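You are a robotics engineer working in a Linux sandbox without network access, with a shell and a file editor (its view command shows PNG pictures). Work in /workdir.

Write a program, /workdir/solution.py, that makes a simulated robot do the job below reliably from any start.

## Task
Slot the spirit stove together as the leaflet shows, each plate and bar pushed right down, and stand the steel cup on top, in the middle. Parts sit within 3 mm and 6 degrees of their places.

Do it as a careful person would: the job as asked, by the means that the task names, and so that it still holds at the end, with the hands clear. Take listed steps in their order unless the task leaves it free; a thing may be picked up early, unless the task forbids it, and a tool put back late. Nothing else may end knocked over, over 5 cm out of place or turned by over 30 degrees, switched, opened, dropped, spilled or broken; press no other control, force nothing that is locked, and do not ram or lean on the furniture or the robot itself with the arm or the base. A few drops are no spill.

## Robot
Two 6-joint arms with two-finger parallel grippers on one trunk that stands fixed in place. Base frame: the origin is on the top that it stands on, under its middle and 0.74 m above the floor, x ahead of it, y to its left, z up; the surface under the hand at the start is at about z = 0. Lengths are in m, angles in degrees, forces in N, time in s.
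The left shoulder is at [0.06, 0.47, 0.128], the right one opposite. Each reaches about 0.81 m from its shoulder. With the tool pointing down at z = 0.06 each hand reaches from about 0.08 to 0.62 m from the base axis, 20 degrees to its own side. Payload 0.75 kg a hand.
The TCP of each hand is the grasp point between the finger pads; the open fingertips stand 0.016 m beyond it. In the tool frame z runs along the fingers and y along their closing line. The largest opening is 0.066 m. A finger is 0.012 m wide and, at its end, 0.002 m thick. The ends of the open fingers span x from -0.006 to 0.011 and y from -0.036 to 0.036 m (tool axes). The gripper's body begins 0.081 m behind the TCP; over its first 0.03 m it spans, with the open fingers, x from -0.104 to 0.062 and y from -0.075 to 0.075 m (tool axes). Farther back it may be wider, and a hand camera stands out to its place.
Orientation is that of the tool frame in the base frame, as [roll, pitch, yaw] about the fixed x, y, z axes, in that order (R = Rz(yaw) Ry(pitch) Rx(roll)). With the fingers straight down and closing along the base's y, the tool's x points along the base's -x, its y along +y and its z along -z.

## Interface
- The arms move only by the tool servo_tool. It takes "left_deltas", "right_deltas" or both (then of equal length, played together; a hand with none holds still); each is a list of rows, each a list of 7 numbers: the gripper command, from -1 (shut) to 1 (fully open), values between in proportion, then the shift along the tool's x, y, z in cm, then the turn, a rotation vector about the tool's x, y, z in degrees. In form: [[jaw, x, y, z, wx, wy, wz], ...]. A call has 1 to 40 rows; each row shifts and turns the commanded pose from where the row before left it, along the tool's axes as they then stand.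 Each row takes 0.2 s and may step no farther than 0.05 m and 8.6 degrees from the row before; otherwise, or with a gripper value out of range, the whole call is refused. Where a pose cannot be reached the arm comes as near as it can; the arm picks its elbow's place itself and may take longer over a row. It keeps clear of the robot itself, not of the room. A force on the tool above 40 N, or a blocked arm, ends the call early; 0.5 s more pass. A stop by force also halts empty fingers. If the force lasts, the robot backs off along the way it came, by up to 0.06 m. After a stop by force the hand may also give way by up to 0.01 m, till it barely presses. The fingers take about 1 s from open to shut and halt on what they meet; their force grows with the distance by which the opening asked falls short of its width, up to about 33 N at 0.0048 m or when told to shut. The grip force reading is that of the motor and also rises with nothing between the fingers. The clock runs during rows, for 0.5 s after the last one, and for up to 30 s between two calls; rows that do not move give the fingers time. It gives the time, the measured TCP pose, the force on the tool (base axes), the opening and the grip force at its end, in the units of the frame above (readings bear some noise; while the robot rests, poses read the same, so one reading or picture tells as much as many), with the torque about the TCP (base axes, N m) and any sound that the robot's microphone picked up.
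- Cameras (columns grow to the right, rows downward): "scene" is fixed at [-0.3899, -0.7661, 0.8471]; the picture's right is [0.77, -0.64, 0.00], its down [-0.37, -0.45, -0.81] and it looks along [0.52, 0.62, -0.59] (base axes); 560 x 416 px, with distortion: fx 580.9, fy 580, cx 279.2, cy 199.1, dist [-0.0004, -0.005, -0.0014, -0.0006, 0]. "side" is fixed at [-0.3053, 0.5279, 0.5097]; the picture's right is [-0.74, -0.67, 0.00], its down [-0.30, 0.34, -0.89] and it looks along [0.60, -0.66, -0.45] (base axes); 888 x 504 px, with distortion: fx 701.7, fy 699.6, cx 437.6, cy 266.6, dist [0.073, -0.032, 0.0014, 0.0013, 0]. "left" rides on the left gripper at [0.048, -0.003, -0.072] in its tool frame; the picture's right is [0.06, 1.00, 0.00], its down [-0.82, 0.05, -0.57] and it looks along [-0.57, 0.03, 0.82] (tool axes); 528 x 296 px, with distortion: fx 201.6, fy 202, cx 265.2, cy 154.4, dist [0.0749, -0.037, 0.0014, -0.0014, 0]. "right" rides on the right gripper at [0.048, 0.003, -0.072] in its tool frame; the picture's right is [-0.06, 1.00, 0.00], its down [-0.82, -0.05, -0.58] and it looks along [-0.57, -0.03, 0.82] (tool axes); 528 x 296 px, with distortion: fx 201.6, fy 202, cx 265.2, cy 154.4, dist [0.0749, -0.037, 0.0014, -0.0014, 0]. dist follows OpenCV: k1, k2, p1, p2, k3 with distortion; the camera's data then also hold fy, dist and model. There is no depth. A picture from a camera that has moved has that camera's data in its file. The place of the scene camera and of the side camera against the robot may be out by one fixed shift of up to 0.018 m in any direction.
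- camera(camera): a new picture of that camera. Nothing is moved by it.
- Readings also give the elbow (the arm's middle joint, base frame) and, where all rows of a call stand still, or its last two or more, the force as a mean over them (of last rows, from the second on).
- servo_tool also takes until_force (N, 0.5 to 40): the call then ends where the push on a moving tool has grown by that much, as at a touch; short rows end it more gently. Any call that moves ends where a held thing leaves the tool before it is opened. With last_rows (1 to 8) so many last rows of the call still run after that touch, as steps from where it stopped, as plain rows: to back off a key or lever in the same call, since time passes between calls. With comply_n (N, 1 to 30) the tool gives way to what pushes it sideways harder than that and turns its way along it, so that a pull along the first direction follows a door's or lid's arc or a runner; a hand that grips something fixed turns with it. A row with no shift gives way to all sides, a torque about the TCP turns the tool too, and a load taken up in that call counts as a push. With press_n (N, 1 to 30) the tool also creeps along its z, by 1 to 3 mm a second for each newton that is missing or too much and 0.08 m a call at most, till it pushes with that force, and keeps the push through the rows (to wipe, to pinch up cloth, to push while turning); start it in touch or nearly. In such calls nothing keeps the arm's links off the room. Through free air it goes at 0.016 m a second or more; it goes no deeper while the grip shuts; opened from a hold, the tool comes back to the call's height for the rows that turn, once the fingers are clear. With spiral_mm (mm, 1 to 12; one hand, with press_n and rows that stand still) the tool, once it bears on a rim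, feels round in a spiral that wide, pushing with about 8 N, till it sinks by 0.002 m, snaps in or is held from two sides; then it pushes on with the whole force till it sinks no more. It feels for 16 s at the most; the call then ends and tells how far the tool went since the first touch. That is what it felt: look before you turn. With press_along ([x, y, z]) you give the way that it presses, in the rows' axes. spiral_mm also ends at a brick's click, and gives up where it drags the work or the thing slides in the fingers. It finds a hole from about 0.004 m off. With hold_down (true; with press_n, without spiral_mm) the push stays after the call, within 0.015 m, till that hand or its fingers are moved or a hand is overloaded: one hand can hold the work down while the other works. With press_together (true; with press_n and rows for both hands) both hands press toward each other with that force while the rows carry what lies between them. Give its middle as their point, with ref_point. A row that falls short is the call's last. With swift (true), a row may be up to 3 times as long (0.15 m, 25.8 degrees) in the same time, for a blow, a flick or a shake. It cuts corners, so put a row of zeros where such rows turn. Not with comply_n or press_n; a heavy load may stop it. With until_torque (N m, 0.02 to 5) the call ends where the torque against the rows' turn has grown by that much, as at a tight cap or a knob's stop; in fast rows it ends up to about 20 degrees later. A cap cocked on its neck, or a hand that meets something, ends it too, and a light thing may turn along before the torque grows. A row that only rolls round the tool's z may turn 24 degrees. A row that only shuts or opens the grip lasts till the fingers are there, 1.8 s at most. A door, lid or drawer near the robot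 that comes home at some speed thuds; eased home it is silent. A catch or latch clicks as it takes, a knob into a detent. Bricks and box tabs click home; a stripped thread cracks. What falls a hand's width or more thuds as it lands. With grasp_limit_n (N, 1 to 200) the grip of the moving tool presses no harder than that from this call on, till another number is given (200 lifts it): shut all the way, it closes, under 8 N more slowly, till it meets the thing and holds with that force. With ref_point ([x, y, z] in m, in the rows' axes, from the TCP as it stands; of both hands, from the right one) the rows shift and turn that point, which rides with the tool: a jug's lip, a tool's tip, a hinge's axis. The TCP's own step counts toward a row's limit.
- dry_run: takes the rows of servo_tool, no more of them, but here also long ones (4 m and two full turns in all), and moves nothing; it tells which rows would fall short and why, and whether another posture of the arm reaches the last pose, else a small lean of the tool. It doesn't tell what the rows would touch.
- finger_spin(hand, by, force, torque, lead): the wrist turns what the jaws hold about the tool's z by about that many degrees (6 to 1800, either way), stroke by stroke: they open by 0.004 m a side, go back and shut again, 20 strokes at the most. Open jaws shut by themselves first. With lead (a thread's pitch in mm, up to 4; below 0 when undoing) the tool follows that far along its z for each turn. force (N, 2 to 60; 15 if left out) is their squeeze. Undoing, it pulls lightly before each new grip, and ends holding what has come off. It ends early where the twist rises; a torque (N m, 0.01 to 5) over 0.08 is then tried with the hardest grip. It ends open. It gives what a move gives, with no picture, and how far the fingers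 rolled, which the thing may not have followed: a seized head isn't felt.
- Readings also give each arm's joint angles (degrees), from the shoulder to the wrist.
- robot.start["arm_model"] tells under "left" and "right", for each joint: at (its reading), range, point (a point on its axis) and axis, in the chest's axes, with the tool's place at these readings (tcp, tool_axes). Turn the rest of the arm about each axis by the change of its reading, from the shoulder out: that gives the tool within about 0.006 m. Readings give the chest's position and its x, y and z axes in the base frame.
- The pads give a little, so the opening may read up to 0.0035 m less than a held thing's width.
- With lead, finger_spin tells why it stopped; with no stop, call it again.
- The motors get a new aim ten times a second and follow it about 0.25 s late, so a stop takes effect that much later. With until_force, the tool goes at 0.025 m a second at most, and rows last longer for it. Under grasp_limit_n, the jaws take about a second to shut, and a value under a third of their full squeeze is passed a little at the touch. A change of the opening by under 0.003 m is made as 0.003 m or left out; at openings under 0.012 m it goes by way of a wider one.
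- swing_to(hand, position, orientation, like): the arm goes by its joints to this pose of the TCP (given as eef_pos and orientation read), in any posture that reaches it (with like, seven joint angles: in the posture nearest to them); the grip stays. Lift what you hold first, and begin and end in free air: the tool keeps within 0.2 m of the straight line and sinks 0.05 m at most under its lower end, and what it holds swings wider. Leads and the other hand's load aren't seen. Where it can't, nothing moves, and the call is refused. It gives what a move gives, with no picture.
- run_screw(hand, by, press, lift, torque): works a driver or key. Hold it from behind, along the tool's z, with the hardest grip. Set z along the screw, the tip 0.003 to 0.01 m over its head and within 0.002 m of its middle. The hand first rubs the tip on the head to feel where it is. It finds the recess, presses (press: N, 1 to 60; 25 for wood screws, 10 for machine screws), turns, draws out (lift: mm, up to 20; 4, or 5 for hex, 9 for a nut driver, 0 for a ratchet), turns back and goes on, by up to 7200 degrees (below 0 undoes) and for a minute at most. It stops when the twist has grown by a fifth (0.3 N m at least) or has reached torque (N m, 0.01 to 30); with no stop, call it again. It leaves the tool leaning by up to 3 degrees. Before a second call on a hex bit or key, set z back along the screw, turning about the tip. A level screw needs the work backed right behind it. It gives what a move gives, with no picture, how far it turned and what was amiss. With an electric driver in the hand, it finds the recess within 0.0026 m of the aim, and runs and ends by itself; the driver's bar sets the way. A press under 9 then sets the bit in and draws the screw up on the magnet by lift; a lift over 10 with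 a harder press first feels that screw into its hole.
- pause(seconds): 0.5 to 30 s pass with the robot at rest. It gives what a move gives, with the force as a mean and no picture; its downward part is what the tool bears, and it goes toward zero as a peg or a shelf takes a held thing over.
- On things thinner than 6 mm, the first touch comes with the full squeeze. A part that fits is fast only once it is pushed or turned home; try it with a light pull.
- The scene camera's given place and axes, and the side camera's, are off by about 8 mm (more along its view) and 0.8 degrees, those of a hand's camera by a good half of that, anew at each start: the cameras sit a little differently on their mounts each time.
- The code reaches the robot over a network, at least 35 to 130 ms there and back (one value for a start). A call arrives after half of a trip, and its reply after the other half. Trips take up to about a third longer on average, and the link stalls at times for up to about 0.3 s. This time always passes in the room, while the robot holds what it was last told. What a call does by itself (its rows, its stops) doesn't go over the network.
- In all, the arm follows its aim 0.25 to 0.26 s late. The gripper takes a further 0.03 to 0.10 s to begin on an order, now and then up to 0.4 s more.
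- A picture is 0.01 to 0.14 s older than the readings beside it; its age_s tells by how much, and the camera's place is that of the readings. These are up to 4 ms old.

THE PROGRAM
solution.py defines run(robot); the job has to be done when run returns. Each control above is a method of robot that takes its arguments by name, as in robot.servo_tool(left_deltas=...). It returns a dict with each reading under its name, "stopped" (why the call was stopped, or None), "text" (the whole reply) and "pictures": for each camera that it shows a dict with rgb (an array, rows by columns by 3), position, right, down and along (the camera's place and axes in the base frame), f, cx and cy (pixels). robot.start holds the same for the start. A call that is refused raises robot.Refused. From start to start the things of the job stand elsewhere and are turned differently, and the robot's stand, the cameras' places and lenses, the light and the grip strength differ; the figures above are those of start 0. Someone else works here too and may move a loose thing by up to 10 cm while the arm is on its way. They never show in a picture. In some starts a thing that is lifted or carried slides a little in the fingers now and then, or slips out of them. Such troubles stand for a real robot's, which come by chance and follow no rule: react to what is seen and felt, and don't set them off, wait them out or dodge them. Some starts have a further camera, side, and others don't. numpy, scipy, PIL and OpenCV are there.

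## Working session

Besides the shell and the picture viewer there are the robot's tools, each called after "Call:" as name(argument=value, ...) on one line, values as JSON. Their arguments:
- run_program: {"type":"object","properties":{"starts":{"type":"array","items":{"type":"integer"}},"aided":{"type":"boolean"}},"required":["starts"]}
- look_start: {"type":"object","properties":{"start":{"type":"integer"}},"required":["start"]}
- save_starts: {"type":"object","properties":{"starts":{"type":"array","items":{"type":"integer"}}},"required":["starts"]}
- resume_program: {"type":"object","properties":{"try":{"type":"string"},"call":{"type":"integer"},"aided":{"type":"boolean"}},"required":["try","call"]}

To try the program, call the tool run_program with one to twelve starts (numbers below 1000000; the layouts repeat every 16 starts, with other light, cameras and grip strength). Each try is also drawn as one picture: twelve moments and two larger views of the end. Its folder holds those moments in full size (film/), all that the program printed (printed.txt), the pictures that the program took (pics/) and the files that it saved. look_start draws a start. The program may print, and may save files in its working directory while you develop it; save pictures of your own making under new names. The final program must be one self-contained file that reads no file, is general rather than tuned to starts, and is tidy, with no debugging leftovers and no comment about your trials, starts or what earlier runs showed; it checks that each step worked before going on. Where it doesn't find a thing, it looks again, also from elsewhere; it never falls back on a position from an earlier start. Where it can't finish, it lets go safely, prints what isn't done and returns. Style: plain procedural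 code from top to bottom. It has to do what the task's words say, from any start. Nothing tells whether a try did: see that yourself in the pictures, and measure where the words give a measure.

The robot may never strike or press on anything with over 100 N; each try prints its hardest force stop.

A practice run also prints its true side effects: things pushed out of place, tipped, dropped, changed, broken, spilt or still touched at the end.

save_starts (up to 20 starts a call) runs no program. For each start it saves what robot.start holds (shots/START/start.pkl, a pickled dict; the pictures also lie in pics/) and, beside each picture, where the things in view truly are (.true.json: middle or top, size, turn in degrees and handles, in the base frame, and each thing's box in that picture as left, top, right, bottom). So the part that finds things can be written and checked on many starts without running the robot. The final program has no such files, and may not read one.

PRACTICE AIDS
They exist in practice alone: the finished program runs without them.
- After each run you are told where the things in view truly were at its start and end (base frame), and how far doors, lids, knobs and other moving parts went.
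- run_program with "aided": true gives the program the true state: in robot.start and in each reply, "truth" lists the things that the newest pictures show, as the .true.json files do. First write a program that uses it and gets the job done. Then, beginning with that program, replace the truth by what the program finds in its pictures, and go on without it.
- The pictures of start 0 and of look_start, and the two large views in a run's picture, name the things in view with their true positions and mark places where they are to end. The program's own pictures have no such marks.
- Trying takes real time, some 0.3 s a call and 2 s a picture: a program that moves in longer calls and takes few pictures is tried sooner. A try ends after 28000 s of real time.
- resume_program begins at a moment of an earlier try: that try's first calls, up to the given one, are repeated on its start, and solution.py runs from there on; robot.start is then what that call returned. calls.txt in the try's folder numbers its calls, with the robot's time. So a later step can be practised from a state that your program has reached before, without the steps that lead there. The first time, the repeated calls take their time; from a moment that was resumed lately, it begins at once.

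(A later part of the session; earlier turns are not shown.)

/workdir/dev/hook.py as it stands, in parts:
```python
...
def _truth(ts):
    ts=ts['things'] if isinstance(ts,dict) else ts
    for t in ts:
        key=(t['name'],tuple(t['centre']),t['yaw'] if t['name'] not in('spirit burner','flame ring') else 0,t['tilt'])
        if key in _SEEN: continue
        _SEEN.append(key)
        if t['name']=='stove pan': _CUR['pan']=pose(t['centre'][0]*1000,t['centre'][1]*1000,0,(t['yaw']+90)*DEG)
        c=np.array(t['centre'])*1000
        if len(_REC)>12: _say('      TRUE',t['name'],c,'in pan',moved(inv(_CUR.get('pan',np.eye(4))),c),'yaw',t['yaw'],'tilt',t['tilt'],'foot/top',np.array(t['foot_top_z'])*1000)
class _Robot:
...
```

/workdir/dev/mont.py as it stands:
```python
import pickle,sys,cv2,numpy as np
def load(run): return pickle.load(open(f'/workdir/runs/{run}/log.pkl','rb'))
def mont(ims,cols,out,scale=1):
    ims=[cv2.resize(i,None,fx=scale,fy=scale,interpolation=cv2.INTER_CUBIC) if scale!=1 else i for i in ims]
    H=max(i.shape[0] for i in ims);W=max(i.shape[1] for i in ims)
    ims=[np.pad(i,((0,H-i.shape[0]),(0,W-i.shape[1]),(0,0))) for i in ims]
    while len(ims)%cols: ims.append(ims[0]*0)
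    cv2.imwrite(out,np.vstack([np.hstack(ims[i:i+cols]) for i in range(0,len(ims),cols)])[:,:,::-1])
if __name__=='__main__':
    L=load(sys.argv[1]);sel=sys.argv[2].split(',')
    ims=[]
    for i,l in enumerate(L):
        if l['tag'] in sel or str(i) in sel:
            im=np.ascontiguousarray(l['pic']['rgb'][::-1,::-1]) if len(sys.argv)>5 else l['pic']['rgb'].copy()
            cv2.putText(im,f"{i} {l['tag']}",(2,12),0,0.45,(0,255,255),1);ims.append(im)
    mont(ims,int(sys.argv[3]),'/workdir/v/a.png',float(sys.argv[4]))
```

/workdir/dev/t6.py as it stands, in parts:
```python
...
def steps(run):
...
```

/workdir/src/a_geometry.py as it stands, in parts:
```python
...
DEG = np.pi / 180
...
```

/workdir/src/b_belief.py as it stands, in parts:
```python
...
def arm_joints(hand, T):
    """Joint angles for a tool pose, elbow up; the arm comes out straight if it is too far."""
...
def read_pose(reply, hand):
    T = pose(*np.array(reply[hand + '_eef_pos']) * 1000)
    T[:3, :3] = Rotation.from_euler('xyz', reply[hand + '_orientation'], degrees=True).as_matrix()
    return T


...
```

View /workdir/runs/014_start5/film.png

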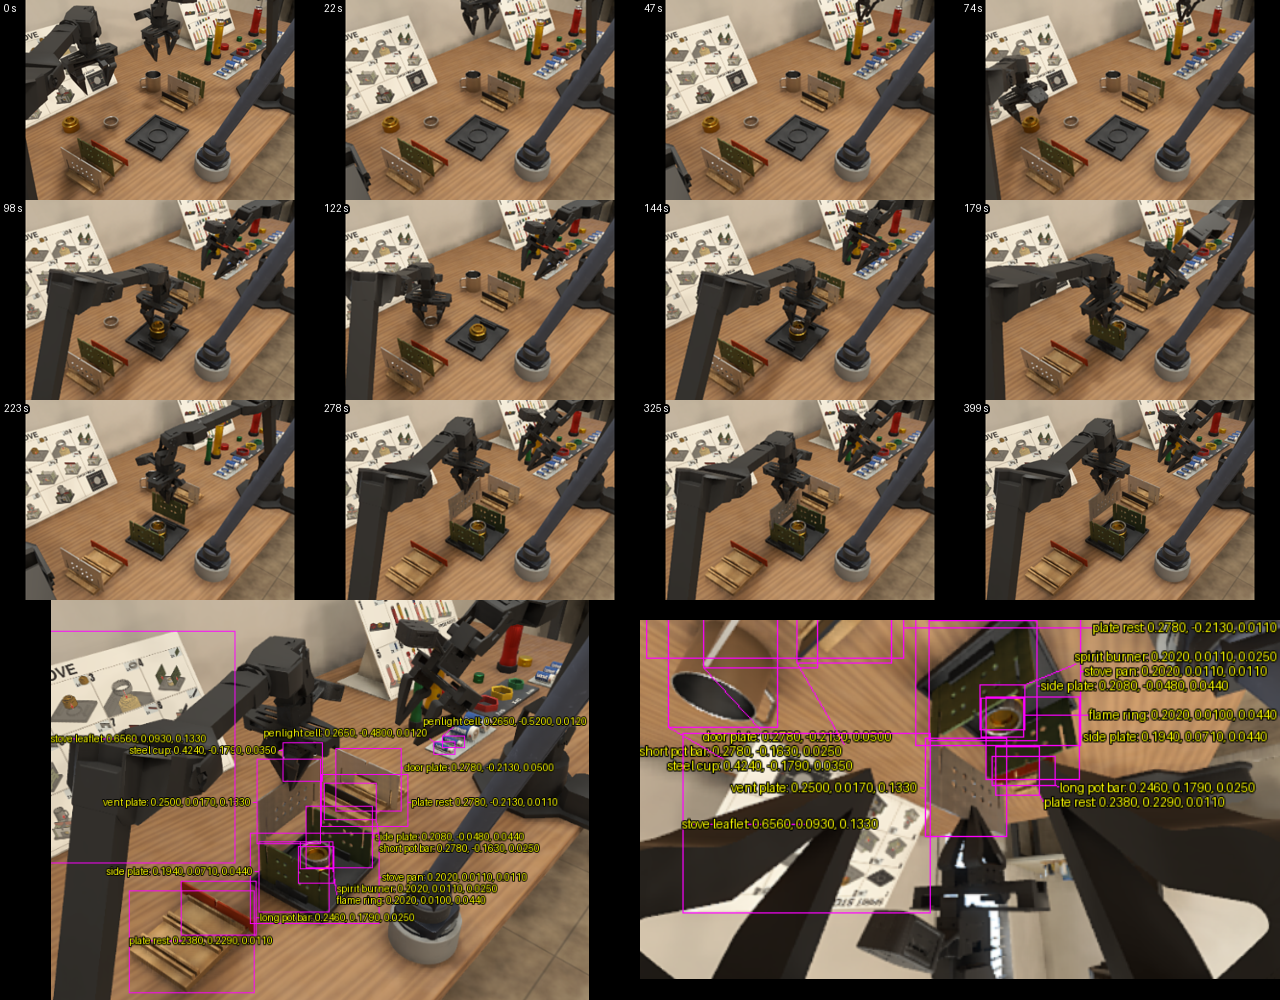

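```bash
cd /workdir && awk '$1>=178 && $1<=300' runs/014_start5/log.txt | cut -c1-150 | sed 's/  */ /g; s/foot\/top//' | awk '$1<186 || $1>=228' | head -170
```

```text
178 195.3 jaws left 26 -> 25.5
179 196.0 steer left z 80.5 err [-0.4 2.3 -5.7] rot [ 0.7 0.2 -0. ] Fz -5.2 w 25.5
180 197.0 steer left z 92.5 err [-0. 0.8 -7.6] rot [ 1.1 0.3 -0. ] Fz -8.5 w 25.5
181 198.5 steer left z 134.5 err [-0.7 -0.1 -0. ] rot [ 0.3 0. -0.1] Fz -7.9 w 25.5
183 199.6 fit right/pan share 0.61 len 3149 tw [-0. 0. -0. 0.1 0.4 0.1] chi 4
183 199.6 fit right/first side plate share 0.65 len 628 tw [-0.5 -0.2 -0.4 1.1 1.8 -1.8] chi 4
183 199.6 SET first side plate [-0.4 0. 0.2 -0.1 0.3 -0.5]
183 199.6 plan second side plate cost 0.3 right right [ 0. 0. 57.]/0
183 199.6 > take second side plate
184 203.1 travel right q [ 42.3 -8.5 112.6 0.7 76.3 41.5] at [ 284.2 -265.2 157.3] err [-2.3 -1. -2.1]
229 248.9 fit left/pan share 0.69 len 3287 tw [-0. 0. -0.1 0.1 -0.4 0. ] chi 3
229 248.9 fit left/second side plate share 0.68 len 608 tw [-0.5 -0.1 -0.1 0.4 0.3 0.2] chi 0
229 248.9 SET second side plate [-0.3 -0. -0.2 0.1 0.1 -0. ]
229 248.9 plan vent plate cost 0.2 left left [ 0. 0. 57.]/0
229 248.9 plan door plate cost 0.2 right right [ 0. 0. 57.]/0
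229 248.9 plan vent plate cost 0.2 left left [ 0. 0. 57.]/0
229 248.9 plan door plate cost 0.5 right right [ 0. 0. 57.8]/12
229 248.9 plan vent plate cost 0.2 left left [ 0. 0. 57.]/0
229 248.9 > take vent plate
230 254.6 travel left q [-47.1 -16.3 120.5 -0.2 76.8 -59.5] at [238.7 273.3 162. ] err [-0.5 -0.7 2.2]
232 255.7 fit left/first rack share 0.72 len 3313 tw [ 0. 0.1 0. -0.3 0.8 0.2] chi 0
233 257.0 steer left z 125.9 err [0.6 1.8 1.5] rot [-0.2 -0.5 0. ] Fz 5.8 w 25.5
235 258.1 fit left/first rack share 0.71 len 3602 tw [ 0. 0.1 0.1 -0.1 0.5 0. ] chi 2
236 259.2 nudge left [ -0.4 -1.5 -10.9] got [ -0.8 -2.8 -10.6] rot [ 0. -0.1 -0. ] z 116.2 Fz 7.1 w 25.5
237 260.2 nudge left [ 0.3 1.3 -8.3] got [ 0.3 -0.3 -7.6] rot [-0.1 -0. -0. ] z 108.6 Fz 6.5 w 25.5
238 261.3 nudge left [ 0.1 1.6 -14.2] got [ -0.2 1.6 -14.4] rot [ 0.1 0. -0. ] z 94.2 Fz 6.8 w 25.5
239 262.3 nudge left [ 0.3 -0.1 -9.3] got [ 0.5 -0.2 -9.5] rot [-0.1 -0. -0. ] z 84.7 Fz 6.3 w 25.5
240 263.4 jaws left 0 -> 2.6
241 264.2 TRUE vent plate [230. 278. 52.] in pan [ 60.3 261.6 52. ] yaw 9.0 tilt 0  [13. 90.]
241 264.2 TRUE long pot bar [246. 179. 25.] in pan [ 64.1 161.4 25. ] yaw 9.0 tilt 0  [12. 38.]
241 264.2 TRUE plate rest [238. 228. 11.] in pan [ 62.2 211. 11. ] yaw -81.0 tilt 0  [ 0. 21.]
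241 264.2 steer left z 89.2 err [-1. 1.3 -2.8] rot [ 0.3 0.3 -0. ] Fz -10.8 w 2.6
242 265.1 TRUE vent plate [231. 277. 63.] in pan [ 61.2 260.5 63. ] yaw 9.0 tilt 0  [ 25. 102.]
242 265.1 TRUE plate rest [238. 229. 11.] in pan [ 62.3 212. 11. ] yaw -81.0 tilt 0  [ 0. 21.]
242 265.1 steer left z 98.2 err [-0.3 0.6 -0.3] rot [-0. -0. 0.] Fz -10.3 w 2.6
243 266.9 TRUE vent plate [231. 277. 105.] in pan [ 61.2 260.5 105. ] yaw 9.0 tilt 0  [ 67. 143.]
243 266.9 steer left z 139.2 err [-0.1 0.8 0.8] rot [-0. -0. 0.] Fz -9.0 w 2.6
243 266.9 > set_down left vent plate pan
244 270.6 TRUE vent plate [231. 277. 106.] in pan [ 61.2 260.5 106. ] yaw 9.0 tilt 0  [ 68. 145.]
245 273.9 TRUE vent plate [253. 15. 158.] in pan [ 51.1 -2.2 158. ] yaw -83.0 tilt 0  [119. 196.]
245 273.9 travel left q [-66.6 29.3 54.3 -0.3 97.3 12.5] at [257.3 9.2 191.7] err [ 1.9 -1.9 -2. ]
246 274.9 TRUE vent plate [251. 17. 134.] in pan [ 49.4 -0. 134. ] yaw -83.0 tilt 1  [ 95. 174.]
246 274.9 steer left z 177.8 err [-0.1 -1. -9.5] rot [1.1 0.4 0. ] Fz 4.3 w 2.6
246 274.9 > go_and_watch right -1.447605598610653
247 278.0 TRUE vent plate [251. 17. 135.] in pan [ 49.4 -0. 135. ] yaw -83.0 tilt 1  [ 95. 174.]
247 278.0 travel right q [ 78.3 -26.7 121.4 -12.3 53. 23.4] at [ 162.3 -161.4 233.6] err [ 1.1 -3.1 -0.2]
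249 279.0 fit right/pan share 0.60 len 2595 tw [ 0.1 -0.1 0. -0.9 -0.4 -0.6] chi 5
249 279.0 fit right/vent plate share 0.58 len 535 tw [-0.7 -0.3 0.1 -0.3 0.1 -0.2] chi 0
250 280.2 TRUE vent plate [252. 16. 133.] in pan [ 50.2 -1.1 133. ] yaw -83.0 tilt 1  [ 94. 172.]
250 280.2 steer left z 167.8 err [ 0.6 -0.3 -0.8] rot [0.4 0.2 0.1] Fz 3.7 w 2.6
251 281.0 TRUE vent plate [252. 17. 129.] in pan [ 50.4 -0.1 129. ] yaw -83.0 tilt 1  [ 90. 167.]
251 281.0 nudge left [-0.4 -0.2 -5.2] got [-0.1 0.4 -4.2] rot [-0.2 -0.1 -0. ] z 162.8 Fz 3.6 w 2.6
252 282.0 TRUE vent plate [251. 17. 129.] in pan [ 49.4 -0. 129. ] yaw -83.0 tilt 1  [ 90. 167.]
253 282.0 fit right/pan share 0.60 len 2595 tw [-0. -0.1 0.1 -0. 0.1 -0.1] chi 1
253 282.0 fit right/vent plate share 0.59 len 533 tw [ 0.4 0.6 0.1 0. 0.2 -0.4] chi 6
254 283.0 TRUE vent plate [251. 17. 125.] in pan [ 49.4 -0. 125. ] yaw -83.0 tilt 1  [ 86. 163.]
254 283.0 nudge left [-0.4 -0.2 -4. ] got [-0.6 -0.1 -4.4] rot [-0. 0. -0.] z 158.4 Fz 3.6 w 2.6
256 284.1 fit right/pan share 0.60 len 2585 tw [-0. -0. -0. 0.2 0. -0.1] chi 0
256 284.1 fit right/vent plate share 0.61 len 518 tw [ 0. 0.3 0.2 -0.5 0.8 -0.3] chi 3
256 284.1 offset vent plate [ 0.8 79.7 81.3]
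257 285.1 TRUE vent plate [251. 17. 122.] in pan [ 49.4 -0. 122. ] yaw -83.0 tilt 1  [ 83. 161.]
257 285.1 nudge left [-0. -0.1 -3. ] got [ 0.1 0.4 -2. ] rot [ 0. -0. -0.] z 156.4 Fz 2.6 w 2.6
258 285.9 TRUE vent plate [251. 16. 120.] in pan [ 49.2 -1. 120. ] yaw -83.0 tilt 1  [ 82. 159.]
258 285.9 nudge left [-0.1 -0.3 -3. ] got [ 0. -0.6 -1.9] rot [-0.2 -0. -0. ] z 154.5 Fz 3.6 w 2.6
259 286.6 TRUE vent plate [251. 16. 119.] in pan [ 49.2 -1. 119. ] yaw -83.0 tilt 0  [ 81. 157.]
259 286.6 nudge left [ 0. -0. -3.] got [ 0.2 -0.5 -1.6] rot [-0.2 -0. -0. ] z 152.9 Fz 3.3 w 2.6
260 287.4 TRUE vent plate [251. 17. 116.] in pan [ 49.4 -0. 116. ] yaw -83.0 tilt 0  [ 77. 154.]
260 287.4 nudge left [ 0. -0. -3.] got [-0.3 0.5 -3.2] rot [0.2 0. 0. ] z 149.7 Fz 2.8 w 2.6
261 288.2 TRUE vent plate [251. 16. 113.] in pan [ 49.2 -1. 113. ] yaw -83.0 tilt 0  [ 75. 151.]
261 288.2 nudge left [ 0. -0. -3.] got [-0.1 -0.2 -2.6] rot [-0.1 -0. -0. ] z 147.1 Fz 3.1 w 2.6
262 288.9 TRUE side plate [210. -49. 44.] in pan [ 0.6 -60.5 44. ] yaw 7.0 tilt 1  [ 6. 82.]
262 288.9 TRUE vent plate [251. 16. 110.] in pan [ 49.2 -1. 110. ] yaw -83.0 tilt 0  [ 72. 148.]
262 288.9 nudge left [ 0. -0. -3.] got [ 0. -0. -2.9] rot [-0.1 -0.1 -0. ] z 144.2 Fz 2.7 w 2.6
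263 289.7 TRUE side plate [210. -48. 44.] in pan [ 0.8 -59.5 44. ] yaw 7.0 tilt 1  [ 6. 82.]
263 289.7 TRUE vent plate [251. 16. 108.] in pan [ 49.2 -1. 108. ] yaw -83.0 tilt 0  [ 70. 146.]
263 289.7 nudge left [ 0. -0. -3.] got [-0.1 0.2 -2.2] rot [-0.1 -0. -0. ] z 142.0 Fz 4.0 w 2.6
264 290.6 TRUE vent plate [251. 16. 106.] in pan [ 49.2 -1. 106. ] yaw -83.0 tilt 0  [ 68. 145.]
264 290.6 nudge left [ 0. -0. -3.] got [ 0.1 -0.3 -1.4] rot [-0.1 -0. -0.1] z 140.6 Fz 2.9 w 2.6
265 291.4 TRUE vent plate [251. 16. 103.] in pan [ 49.2 -1. 103. ] yaw -83.0 tilt 0  [ 65. 141.]
265 291.4 nudge left [ 0. -0. -3.] got [-0.1 0.5 -4. ] rot [ 0. 0. -0.] z 136.6 Fz 2.2 w 2.6
266 292.1 TRUE vent plate [251. 16. 101.] in pan [ 49.2 -1. 101. ] yaw -83.0 tilt 1  [ 63. 140.]
266 292.1 nudge left [ 0. -0. -3.] got [ 0.3 -0.4 -1.2] rot [-0.1 -0. -0. ] z 135.4 Fz 3.4 w 2.6
267 292.9 TRUE vent plate [251. 16. 100.] in pan [ 49.2 -1. 100. ] yaw -83.0 tilt 1  [ 62. 138.]
267 292.9 nudge left [ 0. -0. -3.] got [-0.4 -0.1 -1.6] rot [-0.1 -0. -0. ] z 133.8 Fz 2.8 w 2.6
268 293.6 TRUE vent plate [251. 16. 97.] in pan [49.2 -1. 97. ] yaw -83.0 tilt 1  [ 59. 136.]
268 293.6 nudge left [ 0. -0. -3.] got [ 0.1 -0. -2.6] rot [-0.1 -0.1 -0. ] z 131.2 Fz 2.7 w 2.6
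269 294.4 TRUE vent plate [251. 17. 94.] in pan [49.4 -0. 94. ] yaw -83.0 tilt 1  [ 55. 132.]
269 294.4 nudge left [ 0. -0. -3.] got [-0.2 0.8 -3.6] rot [0.1 0.1 0. ] z 127.6 Fz 1.7 w 2.6
270 295.2 TRUE side plate [210. -49. 44.] in pan [ 0.6 -60.5 44. ] yaw 7.0 tilt 2  [ 6. 82.]
270 295.2 TRUE vent plate [251. 16. 93.] in pan [49.2 -1. 93. ] yaw -83.0 tilt 1  [ 54. 132.]
270 295.2 nudge left [ 0. -0. -3.] got [ 0.3 -0.8 -0.8] rot [-0.3 -0.2 -0. ] z 126.9 Fz 2.8 w 2.6
271 295.9 TRUE vent plate [251. 16. 90.] in pan [49.2 -1. 90. ] yaw -83.0 tilt 1  [ 51. 129.]
271 295.9 nudge left [ 0. -0. -3.] got [-0.2 0.1 -2.9] rot [ 0. 0. -0.] z 124.0 Fz 2.7 w 2.6
272 296.7 TRUE vent plate [251. 16. 87.] in pan [49.2 -1. 87. ] yaw -83.0 tilt 1  [ 48. 126.]
272 296.7 nudge left [ 0. -0. -3.] got [-0.1 0.5 -2.5] rot [-0.1 -0. -0. ] z 121.5 Fz 2.4 w 2.6
273 297.4 TRUE vent plate [251. 16. 86.] in pan [49.2 -1. 86. ] yaw -83.0 tilt 1  [ 47. 124.]
273 297.4 nudge left [ 0. -0. -3.] got [ 0.1 0.1 -1.8] rot [ 0. -0. -0.] z 119.7 Fz 3.0 w 2.6
274 298.2 TRUE vent plate [251. 16. 84.] in pan [49.2 -1. 84. ] yaw -83.0 tilt 1  [ 45. 123.]
274 298.2 nudge left [ 0. -0. -3.] got [-0.1 -0.1 -1.8] rot [-0.1 -0. -0. ] z 117.9 Fz 4.2 w 2.6
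275 298.9 TRUE side plate [194. 70. 44.] in pan [-0.8 59.5 44. ] yaw 7.0 tilt 2  [ 6. 82.]
275 298.9 TRUE vent plate [251. 16. 82.] in pan [49.2 -1. 82. ] yaw -83.0 tilt 1  [ 42. 121.]
275 298.9 nudge left [ 0. -0. -3.] got [ 0.5 -0.6 -2.3] rot [-0.2 -0.1 0. ] z 115.6 Fz 4.6 w 2.6
276 299.7 TRUE side plate [194. 69. 44.] in pan [-0.9 58.5 44. ] yaw 7.0 tilt 2  [ 6. 82.]
276 299.7 TRUE vent plate [251. 16. 81.] in pan [49.2 -1. 81. ] yaw -83.0 tilt 1  [ 42. 119.]
276 299.7 nudge left [ 0. -0. -3.] got [-0.2 0.2 -0.7] rot [-0.1 -0. -0. ] z 114.9 Fz 6.3 w 2.6
277 300.4 TRUE side plate [210. -50. 44.] in pan [ 0.5 -61.5 44. ] yaw 7.0 tilt 2  [ 6. 82.]
277 300.4 TRUE vent plate [251. 16. 77.] in pan [49.2 -1. 77. ] yaw -83.0 tilt 1  [ 39. 116.]
277 300.4 nudge left [ 0. -0. -3.] got [ 0.1 0.2 -3.3] rot [-0.1 -0. -0. ] z 111.6 Fz 4.5 w 2.6
278 301.2 TRUE side plate [209. -50. 44.] in pan [ -0.5 -61.4 44. ] yaw 7.0 tilt 2  [ 6. 82.]
278 301.2 TRUE vent plate [251. 16. 74.] in pan [49.2 -1. 74. ] yaw -83.0 tilt 1  [ 35. 113.]
278 301.2 nudge left [ 0. -0. -3.] got [-0.1 0.3 -3.6] rot [-0.1 -0.1 0. ] z 108.0 Fz 4.2 w 2.6
279 302.0 TRUE side plate [194. 69. 44.] in pan [-0.9 58.5 44. ] yaw 7.0 tilt 3  [ 6. 82.]
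279 302.0 TRUE vent plate [251. 16. 73.] in pan [49.2 -1. 73. ] yaw -83.0 tilt 1  [ 35. 112.]
279 302.0 nudge left [ 0. -0. -3.] got [ 0.2 0.1 -0.6] rot [ 0. -0. -0.] z 107.4 Fz 5.9 w 2.6
280 303.1 TRUE vent plate [250. 18. 77.] in pan [48.5 1.1 77. ] yaw -83.0 tilt 1  [ 39. 115.]
280 303.1 nudge left [ 0. 0. 12.3] got [-0.8 1.4 4. ] rot [0.7 0.3 0.1] z 111.3 Fz -6.3 w 2.6
280 303.1 pressed at 29.4
281 304.2 TRUE vent plate [250. 18. 78.] in pan [48.5 1.1 78. ] yaw -83.0 tilt 1  [ 40. 116.]
282 304.2 fit right/pan share 0.60 len 2380 tw [-0. 0.1 0. -0.1 -0. 0.1] chi 0
282 304.2 fit right/vent plate share 0.57 len 378 tw [-0.1 -0.1 -0.1 0. -0.3 -0.6] chi 1
282 304.2 offset vent plate [ 1.6 33. 34.3]
283 305.1 TRUE vent plate [251. 17. 86.] in pan [49.4 -0. 86. ] yaw -83.0 tilt 0  [ 48. 124.]
283 305.1 steer left z 116.9 err [-0.8 -0.1 3.4] rot [-0.5 -0. -0. ] Fz -4.4 w 2.6
284 306.7 TRUE vent plate [252. 18. 140.] in pan [ 50.5 0.9 140. ] yaw -83.0 tilt 1  [101. 179.]
284 306.7 steer left z 178.0 err [ 0.7 0.2 -4.1] rot [ 0.3 -0.1 -0. ] Fz -8.0 w 2.6
285 307.7 TRUE vent plate [252. 18. 141.] in pan [ 50.5 0.9 141. ] yaw -83.0 tilt 1  [102. 180.]
286 307.7 fit right/pan share 0.59 len 2604 tw [-0. 0. -0. -0.1 -0.1 0.1] chi 0
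286 307.7 fit right/vent plate share 0.59 len 547 tw [-0.2 0.4 -0.2 -0. 0. 0.7] chi 3
287 309.1 TRUE vent plate [253. 16. 138.] in pan [ 51.2 -1.3 138. ] yaw -83.0 tilt 1  [100. 177.]
287 309.1 nudge left [-1. -0.6 -7.4] got [ 0.7 -1.3 -2.7] rot [-0.5 -0.2 -0. ] z 172.5 Fz 4.9 w 2.6
288 310.0 TRUE vent plate [251. 17. 123.] in pan [ 49.4 -0. 123. ] yaw -83.0 tilt 1  [ 84. 162.]
288 310.0 nudge left [ -1.9 1.4 -10.7] got [ -1.8 1.2 -15.2] rot [0.6 0.2 0. ] z 157.2 Fz 3.2 w 2.6
289 311.2 TRUE vent plate [251. 18. 123.] in pan [ 49.5 1. 123. ] yaw -83.0 tilt 1  [ 84. 162.]
290 311.2 fit right/pan share 0.58 len 2567 tw [-0. 0. 0.1 0.6 -0.4 -0. ] chi 6
290 311.2 fit right/vent plate share 0.61 len 519 tw [ 0.1 0.3 0.2 -0.9 0.6 -0.5] chi 1
291 312.3 nudge left [ 0.1 -0.8 1.9] got [-0.2 -0. 0.2] rot [-0.1 -0. -0. ] z 157.2 Fz -3.0 w 2.6
293 313.3 fit right/pan share 0.59 len 2567 tw [-0. 0. 0. -0. -0.2 0. ] chi 0
293 313.3 fit right/vent plate share 0.61 len 518 tw [-0.2 0.3 0.1 -1.1 0.6 -0.4] chi 1
293 313.3 offset vent plate [ 1. 78.7 80.3]
294 314.3 TRUE vent plate [250. 18. 124.] in pan [ 48.5 1.1 124. ] yaw -83.0 tilt 1  [ 85. 163.]
294 314.3 nudge left [ 0.3 -0.9 0.5] got [-0.2 0.3 0.6] rot [0.1 0. 0. ] z 157.9 Fz -8.2 w 2.6
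296 315.4 fit right/pan share 0.59 len 2577 tw [-0. 0. -0. -0. -0. 0.] chi 0
296 315.4 fit right/vent plate share 0.61 len 519 tw [-0.3 0.2 -0.1 -0.5 0.1 0.1] chi 2
296 315.4 offset vent plate [ 1.4 79.7 81.4]
297 316.4 TRUE vent plate [250. 17. 126.] in pan [ 48.4 0.1 126. ] yaw -83.0 tilt 1  [ 87. 165.]
297 316.4 nudge left [ 0.5 -1.2 -1.1] got [-0.1 -0.9 1.3] rot [-0.2 -0.1 -0. ] z 159.7 Fz -8.6 w 2.6
298 317.1 TRUE vent plate [251. 16. 126.] in pan [ 49.2 -1. 126. ] yaw -83.0 tilt 1  [ 87. 165.]
298 317.1 nudge left [ 0.2 -0. -3. ] got [ 0. -0.2 0.2] rot [-0.1 -0. -0. ] z 159.9 Fz -1.1 w 2.6
299 317.9 TRUE vent plate [251. 15. 124.] in pan [ 49.1 -2. 124. ] yaw -83.0 tilt 0  [ 86. 162.]
299 317.9 nudge left [-0. -0. -3.] got [ 0.5 -1.1 -1.7] rot [-0.3 -0.2 -0. ] z 158.3 Fz 4.0 w 2.6
300 318.6 TRUE vent plate [251. 15. 122.] in pan [ 49.1 -2. 122. ] yaw -83.0 tilt 0  [ 83. 160.]
300 318.6 nudge left [ 0. -0. -3.] got [ 0.1 -0.2 -2.2] rot [-0.1 -0. -0. ] z 156.1 Fz 4.5 w 2.6
```

```bash
cd /workdir && export OMP_NUM_THREADS=1 OPENBLAS_NUM_THREADS=1 && cat > dev/t12.py <<'E'
import sys;sys.path.insert(0,'/workdir/dev')
exec(open('/workdir/dev/t6.py').read().split("if __name__")[0])
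run,h,a,b=sys.argv[1],sys.argv[2],int(sys.argv[3]),int(sys.argv[4])
start,rec=pickle.load(open(run+'/rec.pkl','rb'))
S=[s for s in steps(run) if s['h']==h]
C=read_pose(start,h)
for s in S:
    C=C@s['D']
    if a<=s['i']<=b:
        qc=arm_joints(h,C)
        print(s['i'],s['n'],'q',s['q1']/DEG,'lead',(qc-s['q1'])/DEG,'tau',s['t1'],'dp',C[:3,3]-s['T1'][:3,3])
E
python3 dev/t12.py runs/014_start5 left 243 285;python3 dev/t12.py runs/014_start5 left 42 62
```

```text
243 6 q [-47.28 -15.74 123.91   0.33  72.57 -59.88] lead [-0.3  -0.11 -0.84  0.09  0.34 -0.23] tau [ 0.03 -2.04 -1.71 -0.05  0.69 -0.06] dp [ 1.26 -2.96  4.64]
245 14 q [-66.58  30.19  53.17  -0.06  97.77  12.21] lead [-0.05  0.46 -0.38 -0.46  0.23  0.3 ] tau [-0.28 -2.9  -5.92 -0.19 -3.86  0.  ] dp [-1.57 -1.52 -2.01]
246 2 q [-66.71  30.1   57.83  -0.18  94.05  12.37] lead [ 0.04 -1.81  0.25 -0.55 -0.16  0.45] tau [-0.12  0.76  5.72 -0.11  4.7   0.01] dp [-2.12  1.02 14.3 ]
250 1 q [-66.89  29.49  59.12   0.3   92.76  12.22] lead [-0.   -2.17  0.83 -0.29 -0.73  0.22] tau [-0.44  0.52  5.5  -0.15  4.57 -0.03] dp [-1.7   1.38 14.33]
251 1 q [-66.91  29.18  60.43   0.35  91.54  12.2 ] lead [-0.04 -1.87  0.54 -0.34 -0.52  0.18] tau [-0.13  0.56  5.45 -0.05  4.42 -0.03] dp [-1.99  0.65 13.28]
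254 1 q [-66.99  29.14  61.32   0.35  90.69  12.12] lead [-0.02 -1.84  0.42 -0.34 -0.44  0.21] tau [ 0.15  0.68  5.6   0.06  4.46 -0.04] dp [-1.71  0.51 13.6 ]
257 1 q [-66.96  29.03  61.88   0.35  90.24  12.14] lead [-0.05 -1.71  0.41 -0.34 -0.55  0.18] tau [ 0.24  0.31  5.11  0.07  4.22 -0.  ] dp [-1.75 -0.13 12.6 ]
258 1 q [-66.97  29.01  62.28   0.31  89.67  12.12] lead [-0.07 -1.63  0.49 -0.3  -0.51  0.17] tau [-0.25  0.86  5.41 -0.1   4.17  0.01] dp [-1.82  0.16 11.5 ]
259 1 q [-66.96  28.99  62.62   0.27  89.15  12.14] lead [-0.08 -1.59  0.7  -0.26 -0.57  0.15] tau [-0.21  0.77  4.95 -0.12  3.78 -0.05] dp [-2.03  0.63 10.09]
260 1 q [-66.98  29.04  63.15   0.31  88.77  12.11] lead [-0.06 -1.63  0.71 -0.3  -0.74  0.18] tau [-0.18  0.57  4.98 -0.06  3.9  -0.01] dp [-1.74  0.11 10.29]
261 1 q [-66.99  29.02  63.68   0.29  88.16  12.09] lead [-0.05 -1.58  0.71 -0.28 -0.7   0.19] tau [-0.03  0.82  4.84  0.    3.63 -0.03] dp [-1.65  0.27  9.88]
262 1 q [-67.03  28.95  64.34   0.36  87.45  12.06] lead [-0.02 -1.49  0.58 -0.35 -0.54  0.22] tau [-0.07  0.69  4.83 -0.04  3.67 -0.01] dp [-1.66  0.24  9.78]
263 1 q [-67.02  28.86  64.92   0.34  86.86  12.06] lead [-0.03 -1.35  0.51 -0.33 -0.5   0.21] tau [-0.25  1.34  5.04 -0.11  3.46 -0.01] dp [-1.57  0.01  8.97]
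264 1 q [-67.01  28.87  65.17   0.32  86.51  12.17] lead [-0.04 -1.32  0.77 -0.31 -0.7   0.11] tau [-0.05  0.81  4.55 -0.06  3.29  0.01] dp [-1.69  0.28  7.37]
265 1 q [-67.    28.83  66.     0.32  85.71  12.17] lead [-0.06 -1.23  0.43 -0.31 -0.44  0.1 ] tau [-0.01  0.61  4.76  0.05  3.61 -0.  ] dp [-1.6  -0.24  8.36]
266 1 q [-66.98  28.88  66.14   0.3   85.42  12.2 ] lead [-0.08 -1.23  0.78 -0.29 -0.69  0.07] tau [-0.27  1.23  4.35 -0.1   2.91 -0.01] dp [-1.91  0.13  6.56]
267 1 q [-67.02  28.82  66.54   0.28  84.98  12.16] lead [-0.04 -1.11  0.85 -0.27 -0.79  0.11] tau [ 0.04  0.93  4.04  0.01  2.77 -0.02] dp [-1.53  0.21  5.15]
268 1 q [-67.04  28.8   67.09   0.36  84.35  12.13] lead [-0.03 -1.02  0.77 -0.35 -0.69  0.14] tau [ 0.19  0.91  3.97  0.04  2.69 -0.03] dp [-1.64  0.18  4.75]
269 1 q [-66.99  28.8   67.78   0.28  83.77  12.18] lead [-0.08 -0.94  0.53 -0.27 -0.64  0.08] tau [-0.14  0.51  3.82 -0.07  2.78 -0.01] dp [-1.46 -0.64  5.34]
270 1 q [-67.01  28.76  67.99   0.32  83.28  12.15] lead [-0.06 -0.83  0.77 -0.31 -0.68  0.1 ] tau [-0.13  1.07  3.71 -0.1   2.39 -0.01] dp [-1.77  0.13  3.14]
271 1 q [-67.03  28.8   68.48   0.32  82.75  12.13] lead [-0.05 -0.79  0.72 -0.31 -0.67  0.12] tau [0.33 1.04 3.44 0.15 2.16 0.05] dp [-1.58  0.01  3.04]
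272 1 q [-67.01  28.69  69.15   0.3   82.1   12.15] lead [-0.07 -0.59  0.49 -0.29 -0.54  0.1 ] tau [ 0.7   0.94  3.5   0.27  2.26 -0.02] dp [-1.5  -0.51  2.53]
273 1 q [-66.99  28.74  69.42   0.3   81.78  12.17] lead [-0.09 -0.53  0.63 -0.29 -0.74  0.08] tau [0.14 1.17 2.33 0.07 1.12 0.04] dp [-1.61 -0.63  1.33]
274 1 q [-67.    28.73  69.78   0.28  81.33  12.16] lead [-0.08 -0.43  0.69 -0.26 -0.8   0.09] tau [0.08 1.73 3.12 0.13 1.45 0.04] dp [-1.52 -0.56  0.13]
275 1 q [-66.99  28.81  70.1    0.33  80.72  12.15] lead [-0.09 -0.4   0.77 -0.32 -0.7   0.09] tau [ 0.19  2.    3.09  0.06  1.33 -0.  ] dp [-2.03  0.01 -0.57]
276 1 q [-67.    28.7   70.41   0.31  80.42  12.15] lead [-0.09 -0.18  0.86 -0.3  -0.9   0.09] tau [0.49 2.63 3.23 0.21 0.99 0.03] dp [-1.85 -0.21 -2.88]
277 1 q [-66.97  28.71  71.03   0.29  79.69  12.18] lead [-0.12 -0.08  0.63 -0.28 -0.68  0.06] tau [-0.12  1.94  2.85 -0.07  1.13 -0.04] dp [-1.96 -0.42 -2.58]
278 1 q [-67.    28.69  71.76   0.37  78.86  12.13] lead [-0.09  0.06  0.29 -0.36 -0.36  0.11] tau [ 0.3   1.86  2.79  0.05  1.15 -0.01] dp [-1.88 -0.74 -1.98]
279 1 q [-66.97  28.72  71.84   0.37  78.75  12.16] lead [-0.12  0.16  0.58 -0.36 -0.75  0.08] tau [ 0.08  2.44  2.13  0.11  0.19 -0.01] dp [-2.1  -0.84 -4.38]
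280 3 q [-66.97  28.76  70.98   0.32  80.29  12.07] lead [-0.11 -0.39 -0.09 -0.31 -0.25  0.17] tau [ 0.29 -2.92 -4.29  0.15 -1.86 -0.01] dp [-1.28 -2.04  3.85]
283 1 q [-66.74  28.8   69.15  -0.27  82.2   12.49] lead [ 0.03  0.57 -0.25 -0.35 -0.11  0.3 ] tau [-0.03 -1.98 -5.42 -0.14 -3.35  0.02] dp [-0.33 -1.62 -3.67]
284 5 q [-66.72  28.89  58.76   0.1   93.26  12.48] lead [ 0.05 -0.78 -0.6  -0.28  0.27  0.26] tau [ 0.07 -3.36 -3.2   0.1  -0.88 -0.01] dp [-0.37 -0.48  9.84]
43 8 q [-36.68  28.23  72.55   0.22  80.33 138.99] lead [ 0.13  0.54 -0.06  0.16 -0.19  0.27] tau [-0.19 -1.55 -5.1   0.07 -3.16  0.03] dp [ 1.55  0.9  -4.27]
46 3 q [-36.57  29.29  76.88  -0.22  74.56 140.39] lead [ 0.    0.55  0.62  0.13 -0.4   0.18] tau [-0.21  2.4   2.   -0.19  0.24  0.03] dp [-1.53  1.71 -7.75]
49 2 q [-36.53  29.89  77.77  -0.29  73.15 140.46] lead [-0.    0.47  0.84  0.2  -0.61  0.15] tau [ 0.24  2.59  1.95 -0.01  0.12 -0.01] dp [-1.8   2.13 -8.09]
50 2 q [-36.59  30.32  79.    -0.23  71.41 140.38] lead [ 0.09  0.53  0.66  0.13 -0.41  0.26] tau [0.48 2.35 1.83 0.12 0.13 0.  ] dp [-1.45  2.58 -7.69]
51 3 q [-36.52  31.45  80.    -0.3   69.36 140.59] lead [ 0.09  0.48  0.77  0.2  -0.55  0.12] tau [ 0.17  2.3   1.91 -0.02  0.2   0.  ] dp [-1.6   2.91 -7.72]
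52 2 q [-36.5   32.08  81.13  -0.23  67.52 140.59] lead [ 0.09  0.68  0.45  0.14 -0.35  0.14] tau [ 0.19  2.33  1.7  -0.06  0.06 -0.05] dp [-1.27  2.4  -7.87]
53 1 q [-36.45  32.26  81.    -0.3   67.55 140.77] lead [ 0.03  0.5   0.57  0.2  -0.38 -0.04] tau [ 0.07  3.87  2.9   0.05  0.39 -0.02] dp [-1.67  2.4  -6.97]
54 1 q [-36.36  32.21  80.56  -0.48  68.4  141.03] lead [-0.06 -0.95  0.18  0.39 -0.19 -0.3 ] tau [ 0.41 -3.15 -4.19  0.08 -1.6  -0.  ] dp [ 1.37 -0.13  7.17]
55 2 q [-36.46  32.18  80.24   0.03  69.28 140.74] lead [-0.19 -1.94 -0.07  0.3   0.17 -0.44] tau [-0.11 -2.85  0.06  0.07  1.53  0.02] dp [ 1.72 -2.01 16.7 ]
56 7 q [-36.6   28.74  76.32  -0.46  76.27 140.32] lead [-0.05 -2.05 -0.22  0.24 -0.03 -0.03] tau [ 0.25 -4.07 -2.3   0.08  0.34  0.02] dp [ 2.13 -1.14 18.36]
57 15 q [-72.6   27.72  77.45   2.02  75.09   6.69] lead [-0.27 -0.97 -0.04 -0.32  0.08 -0.32] tau [-0.13 -1.59 -0.69  0.08  0.35 -0.  ] dp [-3.05 -1.51  8.29]
58 2 q [-72.7   29.32  77.61   0.26  73.45   6.72] lead [ 0.03  0.26  0.69 -0.55 -0.26  0.08] tau [ 0.56  2.15  1.88  0.08  0.24 -0.06] dp [-2.34  2.27 -5.62]
62 2 q [-72.39  29.38  79.96  -0.41  70.81   7.14] lead [ 0.08  0.35  0.62 -0.54 -0.45  0.37] tau [ 0.57  2.04  1.53  0.14  0.06 -0.01] dp [-1.71  1.65 -5.95]
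```

```bash
cd /workdir && export OMP_NUM_THREADS=1 OPENBLAS_NUM_THREADS=1 && RAW=1 N=8 python3 dev/replay.py 14 68,106,110,116 "flame ring,burner"
```

```text
8 overlays
```

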